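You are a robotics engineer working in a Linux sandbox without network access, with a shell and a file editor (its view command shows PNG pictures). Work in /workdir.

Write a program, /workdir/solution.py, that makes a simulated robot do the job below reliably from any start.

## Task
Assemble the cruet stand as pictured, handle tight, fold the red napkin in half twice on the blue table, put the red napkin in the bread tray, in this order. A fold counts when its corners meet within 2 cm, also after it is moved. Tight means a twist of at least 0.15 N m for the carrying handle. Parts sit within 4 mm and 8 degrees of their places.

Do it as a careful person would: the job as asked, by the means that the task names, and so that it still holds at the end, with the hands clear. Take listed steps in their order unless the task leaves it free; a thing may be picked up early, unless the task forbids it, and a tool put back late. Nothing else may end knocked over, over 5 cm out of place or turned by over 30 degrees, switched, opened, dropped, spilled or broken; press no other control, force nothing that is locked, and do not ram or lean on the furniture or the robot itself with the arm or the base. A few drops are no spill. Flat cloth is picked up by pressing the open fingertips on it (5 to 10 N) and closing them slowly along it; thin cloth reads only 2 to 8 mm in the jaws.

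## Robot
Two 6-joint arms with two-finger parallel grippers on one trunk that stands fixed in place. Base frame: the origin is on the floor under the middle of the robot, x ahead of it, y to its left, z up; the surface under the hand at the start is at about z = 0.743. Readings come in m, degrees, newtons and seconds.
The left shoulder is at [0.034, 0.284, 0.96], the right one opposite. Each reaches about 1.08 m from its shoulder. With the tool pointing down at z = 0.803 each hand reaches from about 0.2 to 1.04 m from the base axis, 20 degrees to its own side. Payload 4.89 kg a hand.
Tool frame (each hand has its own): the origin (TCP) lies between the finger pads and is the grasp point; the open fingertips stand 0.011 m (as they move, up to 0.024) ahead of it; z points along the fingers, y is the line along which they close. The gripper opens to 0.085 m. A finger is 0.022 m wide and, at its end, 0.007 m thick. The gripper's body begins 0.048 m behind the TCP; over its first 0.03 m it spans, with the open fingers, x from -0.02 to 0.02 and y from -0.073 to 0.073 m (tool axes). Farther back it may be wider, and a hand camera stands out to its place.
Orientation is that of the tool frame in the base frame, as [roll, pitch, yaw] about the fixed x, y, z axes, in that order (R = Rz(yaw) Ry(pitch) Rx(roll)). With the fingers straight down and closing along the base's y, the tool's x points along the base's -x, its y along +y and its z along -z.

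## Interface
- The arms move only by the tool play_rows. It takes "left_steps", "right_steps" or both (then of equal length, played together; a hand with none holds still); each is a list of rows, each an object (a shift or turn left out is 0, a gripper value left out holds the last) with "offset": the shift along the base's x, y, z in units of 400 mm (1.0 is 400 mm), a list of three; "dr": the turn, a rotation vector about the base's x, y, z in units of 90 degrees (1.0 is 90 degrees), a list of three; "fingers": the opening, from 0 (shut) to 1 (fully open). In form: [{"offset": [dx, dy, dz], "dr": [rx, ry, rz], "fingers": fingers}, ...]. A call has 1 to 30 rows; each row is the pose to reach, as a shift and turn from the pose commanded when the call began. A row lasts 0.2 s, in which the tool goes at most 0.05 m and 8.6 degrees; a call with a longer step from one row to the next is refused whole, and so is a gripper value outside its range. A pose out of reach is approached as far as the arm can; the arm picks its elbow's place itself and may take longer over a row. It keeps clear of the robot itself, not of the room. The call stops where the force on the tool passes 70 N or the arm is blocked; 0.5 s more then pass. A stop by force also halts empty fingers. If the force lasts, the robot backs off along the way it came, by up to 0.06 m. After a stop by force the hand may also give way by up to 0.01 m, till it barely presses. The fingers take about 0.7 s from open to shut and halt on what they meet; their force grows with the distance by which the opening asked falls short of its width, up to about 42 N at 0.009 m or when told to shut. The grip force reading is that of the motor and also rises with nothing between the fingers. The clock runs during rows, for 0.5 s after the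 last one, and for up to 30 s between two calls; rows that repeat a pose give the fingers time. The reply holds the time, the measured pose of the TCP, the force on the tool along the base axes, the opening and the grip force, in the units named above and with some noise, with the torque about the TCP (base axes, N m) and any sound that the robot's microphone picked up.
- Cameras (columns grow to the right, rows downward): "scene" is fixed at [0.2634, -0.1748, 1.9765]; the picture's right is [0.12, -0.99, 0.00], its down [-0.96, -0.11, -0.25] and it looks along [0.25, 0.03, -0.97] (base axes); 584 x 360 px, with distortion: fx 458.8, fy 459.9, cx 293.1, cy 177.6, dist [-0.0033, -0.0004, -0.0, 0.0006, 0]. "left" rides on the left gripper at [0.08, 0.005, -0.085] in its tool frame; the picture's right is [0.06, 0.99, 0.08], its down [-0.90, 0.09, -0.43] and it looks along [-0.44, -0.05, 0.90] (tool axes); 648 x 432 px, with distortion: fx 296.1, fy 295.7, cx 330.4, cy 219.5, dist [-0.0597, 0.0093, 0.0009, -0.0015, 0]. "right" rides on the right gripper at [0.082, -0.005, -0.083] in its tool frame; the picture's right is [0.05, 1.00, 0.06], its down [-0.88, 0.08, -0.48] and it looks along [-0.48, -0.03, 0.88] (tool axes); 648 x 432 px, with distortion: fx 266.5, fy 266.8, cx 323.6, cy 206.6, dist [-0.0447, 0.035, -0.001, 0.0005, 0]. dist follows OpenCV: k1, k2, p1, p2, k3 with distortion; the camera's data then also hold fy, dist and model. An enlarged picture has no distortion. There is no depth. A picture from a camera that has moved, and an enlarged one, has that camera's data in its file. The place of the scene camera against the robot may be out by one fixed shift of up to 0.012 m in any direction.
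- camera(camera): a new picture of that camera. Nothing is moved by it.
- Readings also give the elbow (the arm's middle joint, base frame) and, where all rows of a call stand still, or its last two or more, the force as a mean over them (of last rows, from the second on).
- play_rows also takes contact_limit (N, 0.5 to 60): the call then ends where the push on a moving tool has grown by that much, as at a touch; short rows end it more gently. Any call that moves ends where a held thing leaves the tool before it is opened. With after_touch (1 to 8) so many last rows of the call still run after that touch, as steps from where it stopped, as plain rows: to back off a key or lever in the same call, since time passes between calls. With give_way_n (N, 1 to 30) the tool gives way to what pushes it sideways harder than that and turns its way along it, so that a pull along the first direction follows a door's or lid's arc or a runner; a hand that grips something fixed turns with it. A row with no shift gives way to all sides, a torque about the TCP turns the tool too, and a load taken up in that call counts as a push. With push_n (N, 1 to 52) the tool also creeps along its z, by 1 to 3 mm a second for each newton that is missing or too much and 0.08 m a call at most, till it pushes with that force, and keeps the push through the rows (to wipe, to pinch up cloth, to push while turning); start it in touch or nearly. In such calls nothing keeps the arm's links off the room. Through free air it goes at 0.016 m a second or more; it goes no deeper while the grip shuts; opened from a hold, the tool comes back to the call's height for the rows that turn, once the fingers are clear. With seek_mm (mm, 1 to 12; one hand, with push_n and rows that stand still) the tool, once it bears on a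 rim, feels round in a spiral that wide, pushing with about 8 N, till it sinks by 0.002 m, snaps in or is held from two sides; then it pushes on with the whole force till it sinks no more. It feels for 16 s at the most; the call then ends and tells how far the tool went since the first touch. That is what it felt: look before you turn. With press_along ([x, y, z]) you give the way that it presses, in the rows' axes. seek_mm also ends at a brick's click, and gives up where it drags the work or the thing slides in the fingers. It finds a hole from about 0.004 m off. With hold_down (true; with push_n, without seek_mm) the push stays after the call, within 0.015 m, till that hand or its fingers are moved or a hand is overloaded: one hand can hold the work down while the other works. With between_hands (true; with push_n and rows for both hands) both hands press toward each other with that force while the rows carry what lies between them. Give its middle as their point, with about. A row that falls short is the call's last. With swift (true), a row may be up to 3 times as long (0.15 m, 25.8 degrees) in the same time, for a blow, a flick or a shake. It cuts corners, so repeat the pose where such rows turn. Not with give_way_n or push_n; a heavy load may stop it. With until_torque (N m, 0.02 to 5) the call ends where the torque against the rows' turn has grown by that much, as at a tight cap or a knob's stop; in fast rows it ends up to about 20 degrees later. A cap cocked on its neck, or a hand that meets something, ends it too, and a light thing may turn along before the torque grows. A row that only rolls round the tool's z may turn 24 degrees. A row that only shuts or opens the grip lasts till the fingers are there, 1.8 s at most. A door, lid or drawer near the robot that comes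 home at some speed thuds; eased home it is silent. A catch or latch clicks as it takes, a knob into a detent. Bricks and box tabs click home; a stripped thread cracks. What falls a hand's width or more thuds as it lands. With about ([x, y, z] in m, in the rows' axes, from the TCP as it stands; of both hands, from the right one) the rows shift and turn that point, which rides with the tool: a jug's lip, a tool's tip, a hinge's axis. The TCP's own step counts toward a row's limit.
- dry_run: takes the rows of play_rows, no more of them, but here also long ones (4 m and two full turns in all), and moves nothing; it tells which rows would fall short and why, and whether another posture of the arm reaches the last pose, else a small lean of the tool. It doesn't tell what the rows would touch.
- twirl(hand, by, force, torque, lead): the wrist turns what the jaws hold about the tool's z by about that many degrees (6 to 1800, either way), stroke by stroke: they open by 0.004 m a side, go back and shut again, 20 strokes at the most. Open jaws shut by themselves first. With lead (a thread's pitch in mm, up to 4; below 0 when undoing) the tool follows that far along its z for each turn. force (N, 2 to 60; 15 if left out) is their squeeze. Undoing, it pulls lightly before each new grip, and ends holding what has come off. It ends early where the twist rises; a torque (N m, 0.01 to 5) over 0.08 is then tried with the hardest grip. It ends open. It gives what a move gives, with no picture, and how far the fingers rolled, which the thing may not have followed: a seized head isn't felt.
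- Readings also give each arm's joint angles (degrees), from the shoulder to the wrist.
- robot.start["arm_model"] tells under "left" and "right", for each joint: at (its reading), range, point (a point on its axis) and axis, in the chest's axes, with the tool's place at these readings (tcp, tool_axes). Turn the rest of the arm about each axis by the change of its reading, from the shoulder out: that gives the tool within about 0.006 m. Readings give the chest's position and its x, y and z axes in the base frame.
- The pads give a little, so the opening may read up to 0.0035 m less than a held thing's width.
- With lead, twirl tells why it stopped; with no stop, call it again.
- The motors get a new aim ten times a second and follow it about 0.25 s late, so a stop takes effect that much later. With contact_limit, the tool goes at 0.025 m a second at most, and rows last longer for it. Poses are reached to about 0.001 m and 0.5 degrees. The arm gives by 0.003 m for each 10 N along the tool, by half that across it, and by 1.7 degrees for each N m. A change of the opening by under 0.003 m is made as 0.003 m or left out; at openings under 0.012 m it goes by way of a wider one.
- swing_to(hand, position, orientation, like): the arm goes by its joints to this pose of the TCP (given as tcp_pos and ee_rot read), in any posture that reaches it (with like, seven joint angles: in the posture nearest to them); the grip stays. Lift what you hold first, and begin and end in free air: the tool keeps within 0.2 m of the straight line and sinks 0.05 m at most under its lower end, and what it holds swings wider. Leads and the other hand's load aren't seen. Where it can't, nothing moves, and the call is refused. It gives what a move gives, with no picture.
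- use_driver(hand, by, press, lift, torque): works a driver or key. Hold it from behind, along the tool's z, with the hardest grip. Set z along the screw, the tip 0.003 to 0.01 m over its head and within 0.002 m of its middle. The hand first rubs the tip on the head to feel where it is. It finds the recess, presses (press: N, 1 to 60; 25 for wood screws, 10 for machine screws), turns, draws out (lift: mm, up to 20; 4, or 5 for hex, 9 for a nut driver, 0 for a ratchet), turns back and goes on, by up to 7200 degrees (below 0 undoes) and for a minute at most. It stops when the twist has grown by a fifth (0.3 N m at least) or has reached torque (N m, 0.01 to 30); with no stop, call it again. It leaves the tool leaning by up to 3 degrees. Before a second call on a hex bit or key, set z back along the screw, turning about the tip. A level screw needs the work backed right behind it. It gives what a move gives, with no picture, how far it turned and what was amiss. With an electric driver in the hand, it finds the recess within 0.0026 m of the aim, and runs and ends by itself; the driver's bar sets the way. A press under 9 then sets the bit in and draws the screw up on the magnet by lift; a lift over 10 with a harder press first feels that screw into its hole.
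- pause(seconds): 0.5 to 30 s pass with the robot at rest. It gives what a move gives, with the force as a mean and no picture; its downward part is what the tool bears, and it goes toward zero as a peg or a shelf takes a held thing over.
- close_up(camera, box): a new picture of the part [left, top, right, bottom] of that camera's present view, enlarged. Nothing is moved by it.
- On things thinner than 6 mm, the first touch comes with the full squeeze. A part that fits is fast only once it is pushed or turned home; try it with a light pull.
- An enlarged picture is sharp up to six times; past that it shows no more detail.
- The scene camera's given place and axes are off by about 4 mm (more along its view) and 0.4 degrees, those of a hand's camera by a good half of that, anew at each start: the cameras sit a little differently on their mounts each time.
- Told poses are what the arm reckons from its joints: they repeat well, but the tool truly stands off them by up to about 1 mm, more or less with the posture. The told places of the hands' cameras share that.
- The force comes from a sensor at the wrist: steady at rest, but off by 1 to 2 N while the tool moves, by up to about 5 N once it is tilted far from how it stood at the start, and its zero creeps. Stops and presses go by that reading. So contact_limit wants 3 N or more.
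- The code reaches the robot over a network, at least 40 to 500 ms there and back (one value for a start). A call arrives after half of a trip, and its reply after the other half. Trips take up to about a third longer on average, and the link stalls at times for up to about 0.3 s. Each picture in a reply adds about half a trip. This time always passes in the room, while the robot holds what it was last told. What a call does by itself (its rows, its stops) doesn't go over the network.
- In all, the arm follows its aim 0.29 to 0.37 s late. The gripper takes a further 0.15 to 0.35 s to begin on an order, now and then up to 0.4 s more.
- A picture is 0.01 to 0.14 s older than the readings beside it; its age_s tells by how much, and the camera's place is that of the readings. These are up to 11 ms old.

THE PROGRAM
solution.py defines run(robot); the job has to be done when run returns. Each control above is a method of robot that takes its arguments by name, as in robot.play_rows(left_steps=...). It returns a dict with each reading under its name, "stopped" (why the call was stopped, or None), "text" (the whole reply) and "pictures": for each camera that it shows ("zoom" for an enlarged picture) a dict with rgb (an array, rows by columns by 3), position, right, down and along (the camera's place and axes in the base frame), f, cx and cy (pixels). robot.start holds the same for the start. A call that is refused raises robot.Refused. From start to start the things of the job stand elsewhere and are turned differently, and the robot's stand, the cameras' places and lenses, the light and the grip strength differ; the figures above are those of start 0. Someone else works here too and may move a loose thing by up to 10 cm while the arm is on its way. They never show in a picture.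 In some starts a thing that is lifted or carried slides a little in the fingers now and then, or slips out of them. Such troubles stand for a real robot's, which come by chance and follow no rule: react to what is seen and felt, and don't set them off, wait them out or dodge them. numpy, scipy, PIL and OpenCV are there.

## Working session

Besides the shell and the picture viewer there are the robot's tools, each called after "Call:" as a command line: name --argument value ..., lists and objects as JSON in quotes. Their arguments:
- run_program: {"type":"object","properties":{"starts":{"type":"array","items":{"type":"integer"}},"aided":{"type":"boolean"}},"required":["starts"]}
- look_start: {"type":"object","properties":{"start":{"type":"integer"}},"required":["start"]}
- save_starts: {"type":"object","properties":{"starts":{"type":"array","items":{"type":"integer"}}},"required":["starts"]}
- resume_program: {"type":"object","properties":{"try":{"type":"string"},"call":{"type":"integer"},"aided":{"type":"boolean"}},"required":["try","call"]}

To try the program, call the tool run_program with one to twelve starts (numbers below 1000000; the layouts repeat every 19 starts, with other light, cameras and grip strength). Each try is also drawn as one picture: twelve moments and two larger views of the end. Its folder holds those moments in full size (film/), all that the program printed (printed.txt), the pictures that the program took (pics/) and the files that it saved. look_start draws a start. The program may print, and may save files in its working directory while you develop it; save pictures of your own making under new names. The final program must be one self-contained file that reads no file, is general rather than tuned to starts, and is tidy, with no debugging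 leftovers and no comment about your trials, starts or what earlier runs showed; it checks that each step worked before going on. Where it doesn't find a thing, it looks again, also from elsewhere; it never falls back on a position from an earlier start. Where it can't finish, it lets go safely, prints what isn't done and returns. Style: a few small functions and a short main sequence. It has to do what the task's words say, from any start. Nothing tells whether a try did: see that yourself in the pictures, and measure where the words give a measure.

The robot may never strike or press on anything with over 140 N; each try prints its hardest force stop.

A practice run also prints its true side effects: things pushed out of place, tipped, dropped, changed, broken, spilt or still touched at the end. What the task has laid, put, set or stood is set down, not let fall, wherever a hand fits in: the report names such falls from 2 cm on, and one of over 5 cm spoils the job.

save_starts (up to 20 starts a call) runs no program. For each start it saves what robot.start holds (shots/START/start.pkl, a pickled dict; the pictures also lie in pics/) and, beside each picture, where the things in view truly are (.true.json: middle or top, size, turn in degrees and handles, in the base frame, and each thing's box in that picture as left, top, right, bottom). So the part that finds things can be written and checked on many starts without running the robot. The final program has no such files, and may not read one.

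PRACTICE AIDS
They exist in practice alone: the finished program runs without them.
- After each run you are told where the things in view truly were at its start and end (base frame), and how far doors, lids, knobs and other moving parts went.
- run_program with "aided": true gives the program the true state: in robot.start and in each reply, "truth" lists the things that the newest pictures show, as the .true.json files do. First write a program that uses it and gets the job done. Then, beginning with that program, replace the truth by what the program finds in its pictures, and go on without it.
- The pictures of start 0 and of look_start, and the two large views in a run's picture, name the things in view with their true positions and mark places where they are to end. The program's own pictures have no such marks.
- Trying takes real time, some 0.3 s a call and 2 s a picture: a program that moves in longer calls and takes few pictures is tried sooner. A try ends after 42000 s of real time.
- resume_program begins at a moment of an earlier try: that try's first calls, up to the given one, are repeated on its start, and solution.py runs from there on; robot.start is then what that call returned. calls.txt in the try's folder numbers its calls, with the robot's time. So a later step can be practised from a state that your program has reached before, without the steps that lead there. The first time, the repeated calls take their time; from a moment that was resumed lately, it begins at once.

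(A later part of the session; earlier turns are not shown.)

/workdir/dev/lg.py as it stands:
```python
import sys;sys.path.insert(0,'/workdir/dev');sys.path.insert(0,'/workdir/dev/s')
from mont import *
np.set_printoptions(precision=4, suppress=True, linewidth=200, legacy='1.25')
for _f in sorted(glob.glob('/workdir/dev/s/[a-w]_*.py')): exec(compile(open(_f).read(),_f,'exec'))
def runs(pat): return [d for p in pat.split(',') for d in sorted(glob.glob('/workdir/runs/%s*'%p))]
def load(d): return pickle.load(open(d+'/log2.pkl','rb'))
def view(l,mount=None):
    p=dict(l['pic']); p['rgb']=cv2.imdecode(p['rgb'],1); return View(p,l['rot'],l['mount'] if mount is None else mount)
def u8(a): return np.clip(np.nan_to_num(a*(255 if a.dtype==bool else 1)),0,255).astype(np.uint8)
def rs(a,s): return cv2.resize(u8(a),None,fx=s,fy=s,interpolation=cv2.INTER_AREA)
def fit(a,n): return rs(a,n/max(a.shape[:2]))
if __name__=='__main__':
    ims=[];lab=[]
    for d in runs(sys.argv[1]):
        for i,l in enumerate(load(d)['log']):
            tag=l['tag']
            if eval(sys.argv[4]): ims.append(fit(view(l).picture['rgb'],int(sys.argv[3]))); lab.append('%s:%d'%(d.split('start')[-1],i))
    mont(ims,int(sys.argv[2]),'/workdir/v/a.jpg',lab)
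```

```bash
cd /workdir; cut -c1-260 runs/032_start38/out.txt | sed -n 1,200p | grep -n "" | tail -75; cat dev/tr.py
```

```text
63:[243] [('cork', array([0.5716, 0.0901, 0.7428]), array([0., 0., 1.]))] Box(centre=array([0.7252, 0.1303, 0.7682]), yaw=8.19109115500926, size=array([0.1287, 0.156 ]))
64:[245] seated cork cork 0.4208333333333334 [ 0.0067 -0.      0.    ]
65:[247] seated vinegar cruet vinegar cruet 0.9 [-0.0005  0.0003  0.    ]
66:[249] examine [0.5716 0.0901 0.7428] cork [90]
67:[249] ('cork', 0, -10, -10, array([0.015]), 0.015)
68:[253] carry 0.1453199463246586
69:[257] short [0.0001 0.0004 0.0016] [0.3, 0.5, 4.4]
70:[258] pushed [ 0.0016 -0.0005 -0.0029] [-3.9, 0.6, 30.6] 
71:[264] Trying again: the cork does not go home
72:[282] examine [0.7539 0.1211 0.7682] vinegar cruet [-10, 35, 38, 40, 54, 44, -2, 50]
73:[284] examine [0.7314 0.1484 0.7682] handle [-10, 85, -10, 35]
74:[286] examine [0.5718 0.0895 0.7428] cork [-10, -10, -10, 90]
75:[286] [('cork', array([0.5715, 0.0906, 0.7428]), array([0., 0., 1.]))] Box(centre=array([0.7254, 0.1299, 0.7682]), yaw=8.201838468839085, size=array([0.1288, 0.1561]))
76:[288] seated cork cork -0.1 [0.0047 0.0041 0.    ]
77:[290] seated vinegar cruet vinegar cruet 0.9 [-0.0008  0.0006  0.    ]
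78:[292] examine [0.5715 0.0906 0.7428] cork [90]
79:[292] ('cork', 0, -10, -10, array([0.015]), 0.015)
80:[296] carry 0.1453199463246586
81:[300] short [ 0.0003 -0.0002  0.0043] [0.4, 0.2, 1.3]
82:[301] pushed [ 0.0019 -0.0001  0.0037] [-4.0, 0.9, 30.2] 
83:[308] cork 5.302210523727702e-05 snap
84:[314] seated cork cork 0.525 [ 0.0011 -0.0008  0.    ]
85:[314] Trying again: the cork is not in its place
86:[331] examine [0.7642 0.1265 0.7682] vinegar cruet [-10, 27, -10, 35, 63, 58, 42, 40]
87:[334] examine [0.7295 0.1506 0.7682] vinegar cruet [33, -10, -10, 40, 54, 54, 42, 51]
88:[337] examine [0.7447 0.1357 0.7682] cork [-10, 31, -10, 23, 5, 38, 45, 61]
89:[340] examine [0.7816 0.1155 0.7682] vinegar cruet [-10, -10, 26, 42, 63, 61, 61, 50]
90:[343] examine [0.7653 0.1465 0.7682] oil cruet [-10, -10, -10, 27, 61, 55, 47, 50]
91:[346] examine [0.7645 0.2026 0.7682] oil cruet [-10, 29, 31, 27, 61, 60, 59, 36]
92:[349] examine [0.7216 0.1871 0.7682] handle [-10, 27, 28, 35, 47, 58, -2, 53]
93:[352] examine [0.781  0.0695 0.7682] vinegar cruet [-10, -10, -10, 33, 71, 58, 70, 54]
94:[355] examine [0.7923 0.0929 0.7682] vinegar cruet [50, 35, -10, 37, 71, 65, 70, 47]
95:[357] examine [0.7144 0.0973 0.7682] paprika pot [-10, -10, 90, 37]
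96:[360] examine [0.6937 0.1907 0.7682] salt pot [-10, -10, -10, 25, 35, 54, 64, 45]
97:[363] examine [0.6717 0.1899 0.7682] salt pot [-10, -10, -10, 19, 49, 68, 70, 57]
98:[366] examine [0.7827 0.1355 0.7682] handle [-10, 40, -10, 23, 55, 61, 50, 43]
99:[368] examine [0.6868 0.1049 0.7682] paprika pot [-10, 52, 97, 37]
100:[368] [('cork', array([0.7262, 0.1656, 0.7739]), array([ 0.34, -0.91,  0.26]))] Box(centre=array([0.7256, 0.1307, 0.7682]), yaw=8.283954308721405, size=array([0.1286, 0.1559]))
101:[370] seated cork cork 0.525 [ 0.001  -0.0004  0.    ]
102:[372] seated vinegar cruet vinegar cruet -0.1 [0.0039 0.0028 0.    ]
103:[372] Trying again: the vinegar cruet is not in its place
104:[389] examine [0.7623 0.1286 0.7682] vinegar cruet [-10, -10, 24, 37, 66, 58, 42, 50]
105:[391] examine [0.7314 0.1484 0.7682] handle [-10, 81, -10, 29]
106:[394] examine [0.7796 0.1156 0.7682] vinegar cruet [-10, -10, 31, -10, 68, 63, 66, 53]
107:[397] examine [0.7625 0.2028 0.7682] oil cruet [-10, 31, 33, 33, 68, 54, 56, 36]
108:[400] examine [0.7655 0.1485 0.7682] oil cruet [-10, -10, -10, 37, 61, 54, 42, 47]
109:[403] examine [0.7224 0.167  0.7682] oil cruet [-10, -10, -10, 37, 46, 43, 39, 39]
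110:[406] examine [0.7922 0.0909 0.7682] salt pot [48, 48, -10, 40, 69, 69, 75, 59]
111:[408] examine [0.7438 0.1197 0.7682] handle [-10, 85, -10, 33]
112:[410] examine [0.7147 0.1013 0.7682] paprika pot [-10, -10, 81, 35]
113:[413] examine [0.7805 0.0615 0.7682] handle [-10, -10, -10, 27, 55, 61, 58, 61]
114:[415] examine [0.6888 0.1048 0.7682] paprika pot [-10, -10, 100, 44]
115:[418] examine [0.6937 0.1907 0.7682] salt pot [-10, 58, -10, 23, 46, 51, 59, 39]
116:[421] examine [0.7829 0.1375 0.7682] vinegar cruet [21, 35, -10, 21, 58, 58, 41, 57]
117:[423] examine [0.6715 0.1879 0.7682] salt pot [-10, -10, 86, 35]
118:[423] [] Box(centre=array([0.7255, 0.1295, 0.7682]), yaw=8.289152073291447, size=array([0.1287, 0.1561]))
119:[425] seated cork cork 0.6083333333333334 [0.0014 0.0004 0.    ]
120:[425] ('cork', 0, 10, -10, array([0.0054]), 0.015)
121:[429] carry 0.040000000000000036
122:[433] short [-0.      0.0005 -0.0003] [1.0, -0.8, -2.5]
123:[434] pushed [ 0.0011 -0.0001 -0.0028] [-2.7, 2.0, 27.8] 
124:[440] Trying again: the cork does not go home
125:[458] examine [0.5776 0.0871 0.7428] salt pot [-10, 42, -10, 19, 32, 33, 48, 37]
126:[460] examine [0.7314 0.1484 0.7682] handle [-10, 83, -10, 37]
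127:[463] examine [0.7224 0.167  0.7682] handle [-10, 31, -10, 31, 46, 54, 39, 45]
128:[466] examine [0.7648 0.2066 0.7682] oil cruet [-10, 40, 31, 21, 65, 47, 61, 36]
129:[469] examine [0.7939 0.0848 0.7682] vinegar cruet [-10, 62, 15, 31, 63, 58, 45, 61]
130:[471] examine [0.6867 0.1029 0.7682] paprika pot [-10, -10, 97, 37]
131:[474] examine [0.7927 0.0648 0.7682] handle [-10, 73, -10, 17, 51, 57, 39, 56]
132:[477] examine [0.5788 0.1071 0.7428] cork [-10, 48, 26, 25, 26, 38, 37, 50]
133:[480] examine [0.7468 0.0674 0.7682] handle [-10, 69, -10, 29, 63, 41, 53, 47]
134:[480] [] Box(centre=array([0.7258, 0.1302, 0.7682]), yaw=8.32596200748604, size=array([0.1287, 0.156 ]))
135:[482] seated cork cork 0.25416666666666665 [ 0.0037 -0.0056  0.    ]
136:[484] seated vinegar cruet vinegar cruet -0.1 [-0.0062 -0.0065  0.    ]
137:[484] Not done: the vinegar cruet is not in its place
from lg import *
d=runs(sys.argv[1])[0]; T=load(d)['trace']; names=sys.argv[4].split(',') if len(sys.argv)>4 else []
for i in range(int(sys.argv[2]),min(len(T),int(sys.argv[3]))+1):
    t=T[i-1]; s=t['state']
    if t['name'] in ('camera','close_up') and not names: continue
    o=[]
    for h in t['hands']: o+=[h[0],s[h+'_tcp_pos'],np.round(s[h+'_contact_force']).astype(int),s[h+'_gripper_width']]
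    print(i,s['t'],t['who'].split('/')[-1],*o,(s['stopped'] or '')[:70],[e[:110] for e in t['extra'] if not e.startswith('stopped')] if t['hands'] else '',*[(x['centre'],x['tilt']) for n in names for k in t['truth'] if n in k for x in t['truth'][k]])
```

```bash
cd /workdir; cut -c1-260 runs/032_start38/out.txt | sed -n 40,63p; python dev/tr.py 032_start38 205 225 cork | cut -c1-330;  python dev/tr.py 032_start38 250 264 cork | cut -c1-330; python dev/tr.py 032_start38 428 441 cork,vinegar | cut -c1-400
```

```text
[161] carry 0.16535480189297336
[165] short [0.0003 0.0001 0.0004] [0.0, -0.1, 2.4]
[166] pushed [0.0004 0.0001 0.0003] [-0.7, 0.1, 6.1] 
[173] seated paprika pot paprika pot 0.9770833333333334 [-0.0003  0.0013  0.    ]
[175] seated oil cruet oil cruet 0.9 [-0.0005  0.0009  0.    ]
[177] examine [0.6019 0.0992 0.7428] cork [90]
[177] ('cork', 0, 30, 30, array([0.015]), 0.015)
[181] carry 0.15531994632465862
[185] short [ 0.0001 -0.0005  0.005 ] [0.4, 1.0, 1.6]
[186] pushed [ 0.002  -0.0004  0.001 ] [-1.8, -0.6, 25.7] 
[193] cork 0.000153022105237266 snap
[199] seated cork cork 0.65 [0.0005 0.0006 0.    ]
[201] seated vinegar cruet vinegar cruet 0.9 [-0.0003  0.0001  0.    ]
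[203] examine [0.5489 0.1437 0.7428] cork [90]
[203] ('cork', 0, -10, -10, array([0.015]), 0.015)
[207] carry 0.15531994632465862
[211] short [0.0003 0.0003 0.0018] [-0.2, 0.6, 0.6]
[212] pushed [ 0.0018 -0.0004 -0.0028] [-3.0, 0.8, 29.8] 
[218] Trying again: the cork does not go home
[236] examine [0.7499 0.1213 0.7682] vinegar cruet [-10, 44, 45, 42, 65, 57, -2, 45]
[238] examine [0.7314 0.1484 0.7682] handle [-10, 83, -10, 31]
[241] examine [0.7627 0.2048 0.7682] salt pot [-10, 29, 28, 33, 47, 51, 61, 37]
[243] examine [0.5718 0.0895 0.7428] cork [-10, -10, -10, 90]
[243] [('cork', array([0.5716, 0.0901, 0.7428]), array([0., 0., 1.]))] Box(centre=array([0.7252, 0.1303, 0.7682]), yaw=8.19109115500926, size=array([0.1287, 0.156 ]))
205 388.8 play l [0.5486, 0.1433, 0.8298] [0 1 1] 0.034  [] ([0.751, 0.177, 0.849], 0) ([0.55, 0.143, 0.754], 0)
206 391.6 play l [0.5487, 0.1434, 0.781] [0 0 0] 0.034  [] ([0.751, 0.177, 0.849], 0) ([0.55, 0.143, 0.754], 0)
207 394.5 grip l [0.5487, 0.1435, 0.7809] [0 0 0] 0.02  [] ([0.751, 0.177, 0.849], 0) ([0.55, 0.143, 0.754], 0)
208 398.6 play l [0.7613, 0.0927, 0.9356] [0 1 1] 0.02  [] ([0.751, 0.177, 0.849], 0) ([0.762, 0.093, 0.909], 0)
209 399.6 play l [0.7617, 0.0927, 0.906] [0 0 0] 0.02  [] ([0.751, 0.177, 0.849], 0) ([0.763, 0.093, 0.879], 0)
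210 401.3 play l [0.7614, 0.0931, 0.89] [0 2 0] 0.02  [] ([0.751, 0.177, 0.849], 0) ([0.762, 0.093, 0.863], 0)
211 403.6 play l [0.7618, 0.0931, 0.8764] [0 1 1] 0.02 stopped in row 5 (left hand): the force on the tool changed by as much [] ([0.751, 0.177, 0.849], 0) ([0.763, 0.093, 0.85], 0)
212 406.0 push l [0.7629, 0.0925, 0.8718] [-3  1 30] 0.02  [] ([0.751, 0.177, 0.849], 0) ([0.764, 0.092, 0.85], 0)
213 408.1 play l [0.7611, 0.0932, 0.9768] [0 0 0] 0.02  [] ([0.751, 0.177, 0.849], 0) ([0.762, 0.093, 0.955], 1)
214 409.1 play l [0.7636, 0.0923, 0.9923] [0 0 0] 0.02  [] ([0.751, 0.177, 0.849], 0) ([0.764, 0.092, 0.97], 0)
215 413.2 play l [0.5711, 0.0896, 0.8061] [0 0 0] 0.02  [] ([0.751, 0.177, 0.849], 0) ([0.572, 0.089, 0.784], 1)
216 416.7 play l [0.572, 0.0893, 0.7765] [0 0 0] 0.02 stopped in row 12 (left hand): the force on the tool changed by as muc [] ([0.751, 0.177, 0.849], 0) ([0.572, 0.089, 0.754], 1)
217 418.7 grip l [0.572, 0.0893, 0.7765] [ 0  0 -1] 0.032  [] ([0.751, 0.177, 0.849], 0) ([0.572, 0.089, 0.754], 0)
218 420.6 play l [0.5719, 0.0895, 0.8367] [0 1 0] 0.032  [] ([0.751, 0.177, 0.849], 0) ([0.572, 0.089, 0.754], 0)
219 422.0 play l [0.5721, 0.0895, 0.9533] [ 1  0 -1] 0.032  [] ([0.751, 0.177, 0.849], 0) ([0.572, 0.089, 0.754], 0)
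220 423.5 play l [0.5501, 0.0095, 0.9937] [1 0 0] 0.032  [] ([0.751, 0.177, 0.849], 0) ([0.572, 0.089, 0.754], 0)
221 423.5 look_down   ([0.751, 0.177, 0.849], 0) ([0.572, 0.089, 0.754], 0)
222 425.7 play l [0.5619, 0.2004, 0.9948] [ 1  0 -1] 0.032  [] ([0.751, 0.177, 0.849], 0) ([0.572, 0.089, 0.754], 0)
223 425.7 look_down   ([0.751, 0.177, 0.849], 0) ([0.572, 0.089, 0.754], 0)
224 427.9 play l [0.5707, 0.3685, 0.9947] [ 2  0 -1] 0.032  [] ([0.751, 0.177, 0.849], 0) ([0.572, 0.089, 0.754], 0)
225 427.9 look_down   ([0.751, 0.177, 0.849], 0) ([0.572, 0.089, 0.754], 0)
250 472.3 play l [0.5708, 0.0896, 0.9421] [ 0  1 -1] 0.0348  [] ([0.751, 0.177, 0.849], 0) ([0.572, 0.089, 0.754], 0)
251 473.8 play l [0.5712, 0.0891, 0.8304] [0 0 0] 0.0348  [] ([0.751, 0.177, 0.849], 0) ([0.572, 0.089, 0.754], 0)
252 476.6 play l [0.5712, 0.0903, 0.7811] [0 0 0] 0.0348  [] ([0.751, 0.177, 0.849], 0) ([0.572, 0.089, 0.754], 0)
253 478.9 grip l [0.5712, 0.0902, 0.781] [0 0 1] 0.02  [] ([0.751, 0.177, 0.849], 0) ([0.572, 0.09, 0.754], 0)
254 482.5 play l [0.7618, 0.0928, 0.9263] [-1  1  0] 0.02  [] ([0.751, 0.177, 0.849], 0) ([0.763, 0.092, 0.9], 0)
255 483.6 play l [0.7609, 0.0933, 0.9046] [0 0 1] 0.02  [] ([0.751, 0.177, 0.849], 0) ([0.762, 0.093, 0.878], 0)
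256 485.2 play l [0.7617, 0.0921, 0.8912] [0 0 0] 0.02  [] ([0.751, 0.177, 0.849], 0) ([0.763, 0.092, 0.864], 0)
257 487.1 play l [0.7614, 0.0931, 0.8763] [0 0 4] 0.02  [] ([0.751, 0.177, 0.849], 0) ([0.763, 0.093, 0.85], 0)
258 489.6 push l [0.7626, 0.0924, 0.8718] [-4  1 31] 0.02  [] ([0.751, 0.177, 0.849], 0) ([0.764, 0.092, 0.85], 0)
259 491.6 play l [0.7608, 0.093, 0.9769] [ 0  1 -1] 0.02  [] ([0.751, 0.177, 0.849], 0) ([0.761, 0.093, 0.955], 1)
260 492.6 play l [0.7632, 0.0923, 0.9924] [ 0  0 -1] 0.02  [] ([0.751, 0.177, 0.849], 0) ([0.764, 0.092, 0.97], 0)
261 496.7 play l [0.5716, 0.0892, 0.8065] [0 1 0] 0.02  [] ([0.751, 0.177, 0.849], 0) ([0.572, 0.089, 0.784], 1)
262 500.1 play l [0.5717, 0.0895, 0.7765] [0 0 1] 0.02 stopped in row 12 (left hand): the force on the tool changed by as muc [] ([0.751, 0.177, 0.849], 0) ([0.572, 0.09, 0.754], 1)
263 502.0 grip l [0.5716, 0.0894, 0.7766] [0 1 0] 0.032  [] ([0.751, 0.177, 0.849], 0) ([0.572, 0.09, 0.754], 0)
264 503.9 play l [0.5718, 0.0893, 0.8369] [ 0  0 -1] 0.032  [] ([0.751, 0.177, 0.849], 0) ([0.572, 0.09, 0.754], 0)
428 864.9 play l [0.7639, 0.092, 0.8746] [1 0 0] 0.034  [] ([0.751, 0.177, 0.849], 0) ([0.764, 0.092, 0.849], 0) ([0.764, 0.092, 0.801], 0)
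429 867.8 grip l [0.7639, 0.092, 0.874] [0 0 0] 0.02  [] ([0.751, 0.177, 0.849], 0) ([0.764, 0.092, 0.849], 0) ([0.764, 0.092, 0.801], 0)
430 869.7 play l [0.7625, 0.0926, 0.9142] [ 1  0 -2] 0.02  [] ([0.751, 0.177, 0.849], 0) ([0.763, 0.092, 0.889], 0) ([0.762, 0.093, 0.842], 0)
431 870.7 play l [0.7616, 0.0914, 0.9064] [ 1  0 -3] 0.02  [] ([0.751, 0.177, 0.849], 0) ([0.762, 0.091, 0.881], 0) ([0.762, 0.091, 0.834], 0)
432 873.5 play l [0.7629, 0.0914, 0.89] [ 1  0 -3] 0.02  [] ([0.751, 0.177, 0.849], 0) ([0.764, 0.091, 0.865], 0) ([0.764, 0.091, 0.817], 0)
433 875.3 play l [0.7624, 0.0922, 0.8743] [ 1 -1 -2] 0.02  [] ([0.751, 0.177, 0.849], 0) ([0.763, 0.092, 0.849], 0) ([0.763, 0.092, 0.802], 0)
434 877.8 push l [0.7631, 0.0916, 0.8718] [-3  2 28] 0.02  [] ([0.751, 0.177, 0.849], 0) ([0.764, 0.092, 0.848], 0) ([0.763, 0.092, 0.801], 0)
435 879.8 play l [0.7621, 0.0915, 0.9772] [ 0  0 -3] 0.02  [] ([0.751, 0.177, 0.849], 0) ([0.762, 0.092, 0.954], 0) ([0.762, 0.092, 0.907], 0)
436 880.8 play l [0.7636, 0.0916, 0.9926] [ 0  0 -3] 0.02  [] ([0.751, 0.177, 0.849], 0) ([0.764, 0.092, 0.969], 0) ([0.764, 0.092, 0.922], 0)
437 884.9 play l [0.5757, 0.0882, 0.8602] [0 0 6] 0.02 stopped in row 16 (left hand): the force on the tool passed its limit  ['heard: pop', 'stops so far: 1, the hardest at 111 N'] ([0.751, 0.177, 0.849], 0) ([0.576, 0.088, 0.837], 0) ([0.576, 0.088, 0.79], 0)
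438 886.2 play l [0.5761, 0.0883, 0.8603] [1 0 0] 0.02 stopped in row 3 (left hand): the force on the tool changed by as much ['stops so far: 1, the hardest at 111 N'] ([0.751, 0.177, 0.849], 0) ([0.577, 0.088, 0.837], 0) ([0.577, 0.088, 0.79], 0)
439 888.0 grip l [0.576, 0.089, 0.8602] [1 0 0] 0.0316  ['stops so far: 1, the hardest at 111 N'] ([0.751, 0.177, 0.849], 0) ([0.577, 0.088, 0.838], 0) ([0.577, 0.088, 0.79], 0)
440 889.7 play l [0.5762, 0.089, 0.9198] [ 1  0 -1] 0.0316  ['stops so far: 1, the hardest at 111 N'] ([0.751, 0.177, 0.849], 0) ([0.577, 0.088, 0.838], 0) ([0.577, 0.088, 0.79], 0)
441 890.7 play l [0.5756, 0.0888, 0.9538] [ 1  0 -1] 0.0316  ['stops so far: 1, the hardest at 111 N'] ([0.751, 0.177, 0.849], 0) ([0.577, 0.088, 0.838], 0) ([0.577, 0.088, 0.79], 0)
```

```bash
cd /workdir; cat dev/base.py | head -150; echo ------; cat dev/cloth.py
```

```text
import numpy as np, cv2, pickle, time
from scipy.spatial.transform import Rotation as Rot
np.set_printoptions(precision=4, suppress=True, linewidth=200)
UP = np.array([0, 0, 1.0])
DOWN = np.diag([-1.0, 1.0, -1.0])
def tool(yaw=0.0, lean=0.0, side=0.0):
    return Rot.from_euler("ZYX", [yaw, -lean, side], degrees=True).as_matrix() @ DOWN
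def project(p, X):
    d = (np.asarray(X) - p["position"]) @ np.array([p["right"], p["down"], p["along"]]).T
    x, y = d[..., 0] / d[..., 2], d[..., 1] / d[..., 2]
    k1, k2, p1, p2, k3 = p.get("dist", np.zeros(5))
    r = x * x + y * y
    g = 1 + r * (k1 + r * (k2 + r * k3))
    u = x * g + 2 * p1 * x * y + p2 * (r + 2 * x * x)
    v = y * g + 2 * p2 * x * y + p1 * (r + 2 * y * y)
    return np.stack([p["cx"] + p["f"] * u, p["cy"] + p.get("fy", p["f"]) * v], -1)
class Bot:
    def __init__(s, robot):
        s.robot = robot; s.r = dict(robot.start); s.T = {}; s.log = []
        s.fing = {h: s.r[h + "_gripper_width"] for h in ("left", "right")}
        s.lens = {}
        s.note(robot.start)
    def note(s, r):
        s.r.update(r)
        new = {}
        for t in r.get("truth") or []: new.setdefault(t["name"], []).append(t)
        s.T.update(new)
        for h in ("left", "right"):
            if h in (r.get("pictures") or {}):
                p = r["pictures"][h]; R = s.R(h)
                s.lens[h] = dict(p, position=R.T @ (p["position"] - s.p(h)), **{k: R.T @ p[k] for k in ("right", "down", "along")})
    def call(s, name, **k):
        r = getattr(s.robot, name)(**k); s.note(r); return r
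    def p(s, h): return np.array(s.r[h + "_tcp_pos"])
    def R(s, h): return Rot.from_euler("xyz", s.r[h + "_ee_rot"], degrees=True).as_matrix()
    def w(s, h): return s.r[h + "_gripper_width"]
    def show(s, tag, h):
        extra = [l for l in s.r["text"].split("\n") if not l.startswith(("left_", "right_", "chest", "t:", "left joints", "right joints", "stopped"))]
        print(tag, h, "t", s.r["t"], s.p(h), "F", s.r[h + "_contact_force"], "M", s.r[h + "_moment"], "w", s.w(h), s.r[h + "_finger_force"], s.r["stopped"], extra)
    def row(s, h, p, R, w=None):
        d = {"offset": list((np.array(p) - s.p(h)) / 0.4), "dr": list(Rot.from_matrix(R @ s.R(h).T).as_rotvec() / (np.pi / 2))}
        if w is not None: d["fingers"] = float(np.clip(w / 0.085, 0, 1))
        return d
    def go(s, h, p, R=None, w=None, step=0.04, **k):
        return s.go2({h: (p, R, w)}, step, **k)
    def go2(s, goals, step=0.04, **k):
        n = 1; G = {}
        for h, (p, R, w) in goals.items():
            R = s.R(h) if R is None else R
            rv = Rot.from_matrix(R @ s.R(h).T).as_rotvec()
            n = max(n, int(np.ceil(np.linalg.norm(p - s.p(h)) / step)), int(np.ceil(np.degrees(np.linalg.norm(rv)) / 7.5)))
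            G[h] = (s.p(h), np.array(p), s.R(h), rv, w)
        return s.path({h: [(a + (b - a) * t, Rot.from_rotvec(rv * t).as_matrix() @ R0, w) for t in np.arange(1, n + 1) / n] for h, (a, b, R0, rv, w) in G.items()}, **k)
    def path(s, P, **k):
        n = len(next(iter(P.values())))
        for i in range(0, n, 30):
            r = s.call("play_rows", **{h + "_steps": [s.row(h, *q) for q in P[h][i:i + 30]] for h in P}, **k)
            if r["stopped"]: break
        return r
    def grip(s, h, *ws, **k):
        hs = [h] if isinstance(h, str) else h
        return s.call("play_rows", **{h + "_steps": [{"fingers": float(np.clip(w / 0.085, 0, 1))} for w in ws] for h in hs}, **k)
    def keep(s, tag, cam, p):
        s.log.append(dict(tag=tag, cam=cam, pic=p, truth=dict(s.T), **{h: (s.p(h), s.R(h), s.w(h)) for h in ("left", "right")}))
        return p
    def pic(s, cam, tag=""):
        return s.keep(tag, cam, s.call("camera", camera=cam)["pictures"][cam])
    def zoom(s, h, X, rad, tag=""):
        if h == "scene":
            if not hasattr(s, "scene"): s.scene = (s.robot.start.get("pictures") or {}).get("scene") or s.pic("scene")
            L = s.scene; Y = np.array(X)
        else:
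            if h not in s.lens: s.pic(h)
            L = s.lens[h]; Y = s.R(h).T @ (np.array(X) - s.p(h))
        u, v = project(L, Y); r = L["f"] * rad / ((Y - L["position"]) @ L["along"])
        H, W = L["rgb"].shape[:2]
        box = [int(max(0, u - r)), int(max(0, v - r)), int(min(W, u + r)), int(min(H, v + r))]
        return s.keep(tag, h, s.call("close_up", camera=h, box=box)["pictures"]["zoom"])
    def save(s):
        pickle.dump(s.log, open("log.pkl", "wb"))
    def t(s, name, i=0): return s.T[name][i]
def run(robot):
    b = Bot(robot)
    try: main(b)
    finally: b.save()
def ortho(p, c, half, z, res=0.001):
    xs = c[0] + np.arange(-half, half, res); ys = c[1] + np.arange(-half, half, res)
    X = np.stack([*np.meshgrid(xs, ys, indexing="ij"), np.full((len(xs), len(ys)), z)], -1)
    uv = project(p, X).astype(np.float32)
    return cv2.remap(p["rgb"], uv[..., 0], uv[..., 1], cv2.INTER_LINEAR), X
------
def corners(b): return np.array(b.t("red napkin")["own_corners"])
def gaps(b):
    C=corners(b)*1000; f=lambda i,j:"(%d,%d,%d)"%tuple(C[j]-C[i])
    return "AB"+f(0,1)+" DC"+f(3,2)+" AD"+f(0,3)+" BC"+f(1,2)
def cs(b,tag): print(tag,b.r["t"],gaps(b),"w",b.w("left"),b.w("right"),b.r["left_finger_force"],b.r["right_finger_force"],(b.r["stopped"] or "")[:130])
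def unit(v): v=np.array([v[0],v[1],0.]); return v/np.linalg.norm(v)
def head(v): return np.degrees(np.arctan2(v[1],v[0]))
def reach(w): return np.interp(w,[0,0.02,0.04,0.06,0.075,0.085],[0.024,0.0238,0.0222,0.0187,0.0148,0.011])
def pinch(b,P,R,w,z0,push=8,dw=0.008):
    b.go2({h:(np.r_[P[h][:2],z0+0.010]-reach(w)*R[h][:,2],R[h],w) for h in P})
    b.grip(list(P),w,w,w,w,w,w,w,*np.arange(w-dw,0.012,-dw),0,0,push_n=push)
def tip(p,R): return (p-0.024*R[:,2],R,None)
def lay(b,P,R,d,start,end,tag,low=0.012):
    b.go2({h:tip(P[h]+[0,0,0.17]+start*d,R[h]) for h in P},step=0.02); cs(b,tag+" lifted")
    b.path({h:[tip(P[h]+(start+(end-start)*t)*d+[0,0,0.17-(0.17-low)*t],R[h]) for t in np.linspace(0,1,15)[1:]] for h in P})
    b.grip(list(P),0.045)
    b.go2({h:(b.p(h)+[0,0,0.10]+0.02*d,R[h],None) for h in P},step=0.03); cs(b,tag+" done")
def fold1(b,sg=1,inset=0.02,w=0.04):
    z0=b.t("blue table")["top"][2]; C=corners(b); C[:,2]=z0
    A,B,Cc,D=C
    u=unit(Cc+D-A-B); v=np.cross(UP,u)
    P={"left":(A+B)/2+(0.01+inset)*u,"right":(D+Cc)/2+(0.01-inset)*u}
    ln=max(0,np.degrees(np.arcsin((np.linalg.norm(P["right"][:2]+0.1*v[:2]-[0.06,-0.42])-0.89)/0.265).clip(0)) if np.linalg.norm(P["right"][:2]-[0.06,-0.42])>0.7 else 0); print("lean",ln)
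    R={"left":tool(head(u),ln),"right":tool(head(u),ln)}
    b.go2({h:(P[h]+[0,0,0.22]+(0.12 if h=="left" else -0.12)*v-0.03*R[h][:,2],R[h],w) for h in P}); b.pic("right")
    b.go2({h:(P[h]+[0,0,0.06]-0.03*R[h][:,2],R[h],w) for h in P})
    if b.r["stopped"]: cs(b,"over")
    pinch(b,P,R,w,z0,7,0.01); cs(b,"f1 pinched")
    lay(b,P,R,sg*v,-0.1,0.085,"f1")
    return z0
def fold2(b,sg1,sg=-1,w=0.065,push=8,dw=0.008,ins=0.025,ln=18):
    z0=b.t("blue table")["top"][2]; C=corners(b); C[:,2]=z0
    A,B,Cc,D=C
    u=unit(Cc+D-A-B); v=np.cross(UP,u)
    op=C.mean(0)+sg1*ins*v+0.002*u; cr=C.mean(0)+sg1*0.135*v+0.009*u
    P={"left":cr,"right":op} if sg1>0 else {"left":op,"right":cr}
    y=head(P["left"]-P["right"])
    R={"left":tool(y-180,ln),"right":tool(y,ln)}
    b.go2({h:(P[h]+[0,0,0.2]+(0.1 if h=="left" else -0.1)*v,R[h],w) for h in P})
    if b.r["stopped"]: cs(b,"turned")
    b.zoom("scene",b.t("red napkin")["centre"],0.12)
    b.go2({h:(P[h]+[0,0,0.03]-0.03*R[h][:,2],R[h],w) for h in P})
    if b.r["stopped"]: cs(b,"over")
    pinch(b,P,R,w,z0,push,dw); cs(b,"f2 pinched")
    lay(b,P,R,sg*u,-0.1,0.085,"f2",0.015)
    b.go2({"left":(np.array([0.5,0.35,z0+0.3]),tool(0),None),"right":(np.array(b.t("red napkin")["centre"])+[0.03,0,0.2],tool(0,-10),0.085)})
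    b.zoom("scene",b.t("red napkin")["centre"],0.1); b.zoom("right",b.t("red napkin")["centre"],0.12)
```

```bash
cd /workdir; cat dev/c2.py; echo ------; cat dev/c3.py; echo ------; cat dev/c4.py; echo -----; cat dev/e12.py; cat dev/lg.py dev/ed.py
```

```text
def frame(b):
    z0=b.t("blue table")["top"][2]; C=corners(b); C[:,2]=z0
    A,B,Cc,D=C
    u=unit(Cc+D-A-B); return z0,C.mean(0),u,np.cross(UP,u)
def mx(b):
    C=corners(b); return round(1000*np.linalg.norm(C[:,None]-C,axis=2).max())
def jaw(h,out,tilt=0,lean=0):
    """closing along out, camera to the hand's own side, outer finger lower by tilt"""
    x=np.cross(UP,out); x=x if (x[1]>0)==(h=="left") else -x
    return Rot.from_rotvec(np.radians(tilt)*np.cross(UP,out)).as_matrix()@tool(head(-x),lean)
def stroke(b,O,ws,w0,push,lead=1):
    sh=[w0]*lead+list(ws); ws=list(ws)+[ws[-1]]*lead
    b.call("play_rows",**{h+"_steps":[{"offset":list(O[h]*(max(s,0.004)-max(w0,0.004))/2/0.4),"fingers":x/0.085} for x,s in zip(ws,sh)] for h in O},push_n=push)
def cpinch(b,K,O,d,z0,tilt=0,push=6,lean=0,m=0.012):
    w=d+m; R={h:jaw(h,O[h],tilt,lean) for h in K}
    for hz in (0.04,0.008+0.011*np.sin(np.radians(lean))):
        b.go2({h:(np.r_[(K[h]+(w/2-d)*O[h])[:2],z0+hz]-reach(w)*R[h][:,2],R[h],w) for h in K})
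    stroke(b,O,[w]*6+list(np.arange(w-0.004,0.011,-0.004))+[0,0],w,push)
    return R
def iron(b,P,O,z0,w=0.07,push=4,lean=0,tilt=0):
    R={h:jaw(h,O[h],tilt,lean) for h in P}
    b.go2({h:(np.r_[P[h][:2],z0+0.04]-0.024*R[h][:,2],R[h],0) for h in P}); b.grip(list(P),0.002)
    b.go2({h:(np.r_[P[h][:2],z0+0.01]-0.024*R[h][:,2],R[h],None) for h in P})
    stroke(b,O,[0.002]*6+list(np.arange(0.008,w,0.005)),0.002,push)
    b.go2({h:(b.p(h)+[0,0,0.05],None,None) for h in P})
------
H=("left","right"); SG={"left":1,"right":-1}
def Rz(a): return Rot.from_euler("z",a,degrees=True).as_matrix()
def table(b):
    t=b.t("blue table"); u=Rz(t["yaw"]+90)[:,0]; v=np.cross(UP,u)
    return np.array(t["top"])-(t["size"][1]/2+0.009)*u,u,v
def st4(b,tag,K=None):
    e,u,v=table(b); C=corners(b); K=e+((C[0]-e)@v)*v if K is None else K
    print(tag,b.r["t"],str(np.round((C-K)@np.array([u,v,UP]).T*1000).astype(int).tolist()).replace(" ",""),"max",mx(b),b.w("left"),b.w("right"),(b.r["stopped"] or "")[:150])
def slant(h,u,th,ln): return Rz(head(u))@Rot.from_euler("y",-th,degrees=True).as_matrix()@tool(-90*SG[h],ln)
def f1(b,over,yc=None,inset=0.02,w=0.04):
    z0,c,u,v=frame(b); A,B,Cc,D=corners(b)*[1,1,0]+[0,0,z0]
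    P={"left":(A+B)/2+(0.01+inset)*u,"right":(D+Cc)/2+(0.01-inset)*u}
    ln=np.degrees(np.arcsin(np.clip((np.linalg.norm(P["right"][:2]+0.03*v[:2]-[0.06,-0.42])-0.89)/0.265,0,1)))
    R={"left":tool(head(u),0),"right":tool(head(u),ln)}
    b.go2({h:(P[h]+[0,0,0.22]+0.12*SG[h]*v-0.03*R[h][:,2],R[h],w) for h in P}); b.pic("right"); b.log.pop()
    b.go2({h:(P[h]+[0,0,0.06]-0.03*R[h][:,2],R[h],w) for h in P})
    pinch(b,P,R,w,z0,7,0.01)
    e,u2,v2=table(b); yc=np.clip(0,c[1]-0.06,c[1]+0.06)
    n=e+(yc-e[1])/v2[1]*v2+(0.01+inset-over)*u2+0.075*v2; u3=Rz(2)@u2
    Q={"left":n,"right":n+np.linalg.norm(P["left"]-P["right"])*u3}; R2={h:Rz(head(u3)-head(u))@R[h] for h in H}
    b.go2({h:tip(P[h]+[0,0,0.17],R[h]) for h in H},step=0.02)
    lay(b,Q,R2,v2,-0.185,0,"f1"); st4(b,"f1")
def side(h,u,Y,P): return Rz(head(u)-SG[h]*Y)@Rot.from_euler("y",P-90,degrees=True).as_matrix()@tool(-90*SG[h])

def route(b,P,step=0.02,**k):
    cur={h:(b.p(h),b.R(h)) for h in P}; out={h:[] for h in P}
    for i in range(len(P[next(iter(P))])):
        rv={h:Rot.from_matrix(P[h][i][1]@cur[h][1].T).as_rotvec() for h in P}
        n=max(max(1,int(np.ceil(np.linalg.norm(P[h][i][0]-cur[h][0])/step)),int(np.ceil(np.degrees(np.linalg.norm(rv[h]))/7))) for h in P)
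        for h in P:
            out[h]+=[(cur[h][0]+(P[h][i][0]-cur[h][0])*t,Rot.from_rotvec(rv[h]*t).as_matrix()@cur[h][1],P[h][i][2]) for t in np.arange(1,n+1)/n]; cur[h]=P[h][i][:2]
    r=b.path(out,**k); err=max(np.linalg.norm(b.p(h)-cur[h][0]) for h in P)
    if r["stopped"] or err>0.004: print("ROUTE",r["t"],round(err,3),r["stopped"],[l[:200] for l in r["text"].split("\n") if "short" in l])
def ft(b,h): return b.p(h)+0.024*b.R(h)[:,2]
def scoop(b,K,Y,P,gap=0.015,ins=0.025,w=0.06,tag=""):
    e,u,v=table(b); R={h:side(h,u,Y,P) for h in H}
    n={h:R[h][:,1]*np.sign(R[h][2,1]) for h in H}
    T={h:e+((K[h]-e)@v-SG[h]*ins)*v-gap*u for h in H}
    at=lambda h,o,z,w:(T[h]+o*unit(-R[h][:,2])+z*UP+n[h]*w/2-reach(w)*R[h][:,2],R[h],w)
    route(b,{h:[at(h,0.05,0.04,w)] for h in H},0.04)
    route(b,{h:[at(h,o,z,w) for o,z in ((0.045,-0.03),(0,-0.034),(0,-0.034))] for h in H})
    route(b,{h:[at(h,0,0.002,w)]+[at(h,0,0.003,x) for x in (0.05,0.04,0.03,0.02,0,0,0,0)] for h in H},0.008)
    st4(b,tag+"scooped",ft(b,"right")); b.zoom("right",T["right"],0.07,tag+"held")
    return {h:ft(b,h) for h in H},R
def letgo(b,up=0.5):
    n={h:b.R(h)[:,1]*np.sign(b.R(h)[2,1]) for h in H}
    route(b,{h:[(b.p(h)+n[h]*x,b.R(h),0.022) for x in (0,0,0.003,0.008,0.01)]+[(b.p(h)+0.01*n[h]+x*unit(-b.R(h)[:,2])+z*UP,b.R(h),None) for x,z in ((0.03,0.03*up),(0.05,0.06))] for h in H},0.01)
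def look(b,tag):
    z0=b.t("blue table")["top"][2]; c=np.array(b.t("red napkin")["centre"])
    route(b,{"left":[(c+[-0.1,0.3,0.25],tool(-90,20),None)],"right":[(c+[0,0.03,0.2],tool(90,-10),0.085)]},0.04)
    b.zoom("right",c,0.15,tag); print(tag,"MAX",mx(b),b.t("red napkin")["lies_open"])
def f2(b,Y,P,roll,l0):
    e,u,v=table(b); k=corners(b)[:2].mean(0); K={"right":k,"left":k+0.16*v}
    route(b,{h:[(np.array([0.52,k[1]+0.08+0.16*SG[h],e[2]+0.22]),side(h,u,Y,60),0.055)] for h in H},0.04)
    G,R=scoop(b,K,Y,P); off=corners(b)[:2].mean(0)-G["right"]; off=k-G["right"]
    Rh={h:slant(h,u,*roll) if roll else R[h] for h in H}
    G0={h:e+((G[h]-e)@v)*v for h in H}
    at=lambda h,x,z,R:tip(G0[h]+x*u+z*UP,R[h])
    route(b,{h:[at(h,0,0.03,R),at(h,0.08,0.2,Rh),at(h,0.08,0.33,Rh),at(h,-0.02,0.33,Rh),at(h,-0.02,0.305-l0,Rh)] for h in H}); st4(b,"hang")
    b.zoom("scene",b.t("red napkin")["centre"],0.2,"hang")
    route(b,{h:[at(h,0.07,0.29-l0,Rh),at(h,0.16,0.19-l0,Rh)] for h in H},0.012); st4(b,"half")
    b.pic("right","half")
    ov=-(corners(b)[2:].mean(0)-e)@u-0.7*(corners(b)[2:,2].mean()-e[2])
    if ov>0.036: route(b,{h:[at(h,0.16+ov-0.032,0.19-l0,Rh)] for h in H},0.01); st4(b,"trim")
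    k2=corners(b)[2:].mean(0); d=(k2-k)*[1,1,0]
    route(b,{h:[tip(G[h]+d+0.1*u+0.125*UP,Rh[h]),tip(G[h]+d+0.01*u+0.03*UP,R[h]),tip(G[h]+d+0.008*UP,R[h])] for h in H},0.012); st4(b,"laid")
    letgo(b); st4(b,"let")
def carry(b,Y,P,roll):
    e,u,v=table(b); k=corners(b).mean(0); K={"right":k,"left":k+0.16*v}
    route(b,{h:[(np.array([0.5,k[1]+0.08+0.16*SG[h],e[2]+0.2]),side(h,u,Y,60),0.055)] for h in H},0.04)
    G,R=scoop(b,K,Y,P,tag="t "); W=np.linalg.norm(G["left"]-G["right"])/2
    t=b.t("bread tray inside"); c=np.r_[t["top"][:2],e[2]]; u2=Rz(t["yaw"]+90)[:,0]; v2=np.cross(UP,u2)
    Rh={h:slant(h,u,*roll) if roll else R[h] for h in H}; Rt={h:Rz(head(u2)-head(u))@Rh[h] for h in H}; Re={h:side(h,u2,Y,55) for h in H}
    at=lambda h,x,z,R:tip(c+x*u2+SG[h]*W*v2+z*UP,R[h])
    route(b,{h:[tip(G[h]+0.01*u+0.03*UP,R[h]),tip(G[h]+0.1*u+0.21*UP,Rh[h]),at(h,0.08,0.21,Rt),at(h,0.075,0.16,Rt)] for h in H}); st4(b,"t hang",ft(b,"right"))
    route(b,{h:[at(h,0.0,0.115,Rt),at(h,-0.05,0.05,Re),at(h,-0.063,0.02,Re)] for h in H},0.012); st4(b,"t laid",ft(b,"right"))
    letgo(b,0.6); st4(b,"t let",c)
------
def hold(h,u,Y,P,roll=0): return side(h,u,Y,P)@Rz(-SG[h]*roll)
def upn(R): return R[:,1]*np.sign(R[2,1])
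def scoop2(b,K,Y=78,P=50,gap=0.015,ins=0.024,w=0.075,tag=""):
    e,u,v=table(b); R={h:side(h,u,Y,P) for h in K}
    T={h:e+((K[h]-e)@v-SG[h]*ins)*v-gap*u for h in K}
    at=lambda h,o,z,w:(T[h]+o*unit(-R[h][:,2])+z*UP+upn(R[h])*w/2-reach(w)*R[h][:,2],R[h],w)
    route(b,{h:[(np.array([0.5,T[h][1]+0.1*SG[h],e[2]+0.22]),tool(-90*SG[h],20),w),at(h,0.06,0.1,w),at(h,0.06,0.04,w)] for h in K},0.04)
    for h in K:
        route(b,{h:[at(h,o,z,w) for o,z in ((0.045,-0.035),(0,-0.038))]}); F=b.r[h+"_contact_force"]
        route(b,{h:[at(h,0,0.003,w)]+[at(h,0,0.004,x) for x in (0.06,0.05,0.04,0.03,0.02,0,0,0,0)]},0.008)
        print(h,F,b.r[h+"_contact_force"],b.w(h))
    st4(b,tag+"scooped",ft(b,"right")); b.zoom("right",T["right"],0.07,tag+"held")
    return T
def letgo2(b,hs,up=0.7):
    n={h:upn(b.R(h)) for h in hs}
    route(b,{h:[(b.p(h)+n[h]*x,b.R(h),0.022) for x in (0,0,0.003,0.008,0.01)]+[(b.p(h)+0.01*n[h]+x*unit(-b.R(h)[:,2])+z*UP,b.R(h),None) for x,z in ((0.03,0.03*up),(0.05,0.07))] for h in hs},0.01)
def f2b(b,apex,Pe):
    e,u,v=table(b); k=corners(b)[:2].mean(0); T=scoop2(b,{"left":k+0.161*v,"right":k})
    at=lambda h,d,z,Y,P,r:tip(T[h]+d+z*UP,hold(h,u,Y,P,r))
    route(b,{h:[at(h,0.005*u,0.025,78,52,25),at(h,0.05*u,0.075,82,60,85),at(h,apex[0]*u,apex[1],85,Pe,115)] for h in H}); st4(b,"apex",e+((k-e)@v)*v)
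    d=(corners(b)[2:].mean(0)-k)*[1,1,0]
    route(b,{h:[at(h,d-0.04*u,0.05,90,Pe,150)] for h in H}); st4(b,"near",e+((k-e)@v)*v); b.pic("right","near"); b.pic("left","near")
    d=(corners(b)[2:].mean(0)-k)*[1,1,0]
    route(b,{h:[at(h,d,0.014,90,Pe,172)] for h in H},0.012); st4(b,"laid",e+((k-e)@v)*v)
    letgo2(b,H); st4(b,"let",e+((k-e)@v)*v)
def spin(b,over,push=4):
    e,u,v=table(b); k=corners(b).mean(0); k[2]=e[2]; c=k-0.08*u+0.07*v; h="right"
    c2=e+(np.clip(0.04,c[1]-0.03,c[1])-e[1])/v[1]*v+(0.07-over)*u
    R=tool(head(u)+90)
    route(b,{h:[(c+0.06*UP,R,0.085),(c+0.025*UP,R,0.085)]},0.04)
    n=14; b.call("play_rows",right_steps=[{}]*6+[{"offset":list((c2-c)*t/0.4),"dr":[0,0,-t]} for t in np.r_[np.arange(1,n+1)/n,1]],push_n=push)
    route(b,{h:[(b.p(h)+0.1*UP,b.R(h),None)]}); st4(b,"spun"); b.pic(h,"spun")
def carry1(b,mode):
    e,u,v=table(b); h="right"; T=scoop2(b,{h:corners(b).mean(0)},tag="t ")[h]; R=b.R(h)
    t=b.t("bread tray inside"); c=np.r_[t["top"][:2],e[2]]; u2=Rz(t["yaw"]+90)[:,0]; v2=np.cross(UP,u2)
    E=c-0.058*u2+0.07*v2; dg=unit(u2-v2); Re=side(h,u2,-12,58)
    sw=Rot.from_rotvec(np.radians(mode)*np.cross(UP,dg)).as_matrix()
    Rh=sw@side(h,u2,-12,50-0.55*mode); Rh0=Rz(90+head(u)-head(u2))@Rh
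    route(b,{h:[tip(T+0.02*UP,R),tip(T+0.07*unit(u+v)+0.12*UP,Rh0),tip(T+0.12*unit(u+v)+0.26*UP,Rh0),tip(E+0.2*dg+0.26*UP,Rh)]})
    b.zoom("scene",ft(b,h)-0.1*UP,0.2,"hang"); print("centre",np.array(b.t("red napkin")["centre"])-ft(b,h))
    route(b,{h:[tip(E+0.2*dg+0.225*UP,Rh),tip(E+0.1*dg+0.13*UP,Rh)]},0.012); b.zoom("scene",c,0.2,"half")
    route(b,{h:[tip(E+0.02*dg+0.04*UP,Re),tip(E+0.016*UP,Re)]},0.012); st4(b,"t laid",ft(b,h))
    letgo2(b,[h]); st4(b,"t let",c)
-----
def cs(b,tag):
    if b.r["stopped"]: print(tag,gaps(b),b.r["stopped"])
V={2:(0.024,(0.13,0.125),68,0),5:(0.024,(0.15,0.125),68,40),9:(0.027,(0.15,0.11),62,60),12:(0.027,(0.13,0.11),62,20)}
def main(b):
    ov,apex,Pe,mode=V[sid(b)]; print(V[sid(b)])
    f1(b,ov); f2b(b,apex,Pe); look(b,"fold"); spin(b,ov); carry1(b,mode); look(b,"tray")
import sys;sys.path.insert(0,'/workdir/dev');sys.path.insert(0,'/workdir/dev/s')
from mont import *
np.set_printoptions(precision=4, suppress=True, linewidth=200, legacy='1.25')
for _f in sorted(glob.glob('/workdir/dev/s/[a-w]_*.py')): exec(compile(open(_f).read(),_f,'exec'))
def runs(pat): return [d for p in pat.split(',') for d in sorted(glob.glob('/workdir/runs/%s*'%p))]
def load(d): return pickle.load(open(d+'/log2.pkl','rb'))
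def view(l,mount=None):
    p=dict(l['pic']); p['rgb']=cv2.imdecode(p['rgb'],1); return View(p,l['rot'],l['mount'] if mount is None else mount)
def u8(a): return np.clip(np.nan_to_num(a*(255 if a.dtype==bool else 1)),0,255).astype(np.uint8)
def rs(a,s): return cv2.resize(u8(a),None,fx=s,fy=s,interpolation=cv2.INTER_AREA)
def fit(a,n): return rs(a,n/max(a.shape[:2]))
if __name__=='__main__':
    ims=[];lab=[]
    for d in runs(sys.argv[1]):
        for i,l in enumerate(load(d)['log']):
            tag=l['tag']
            if eval(sys.argv[4]): ims.append(fit(view(l).picture['rgb'],int(sys.argv[3]))); lab.append('%s:%d'%(d.split('start')[-1],i))
    mont(ims,int(sys.argv[2]),'/workdir/v/a.jpg',lab)
def sub(f,a,b):
    f='/workdir/dev/s/'+f; s=open(f).read(); assert s.count(a)==1,(f,a,s.count(a)); open(f,'w').write(s.replace(a,b))
def cut(f,a,b,new):
    f='/workdir/dev/s/'+f; s=open(f).read(); i=s.index(a); j=s.index(b,i) if b else len(s); open(f,'w').write(s[:i]+new+s[j:])
```

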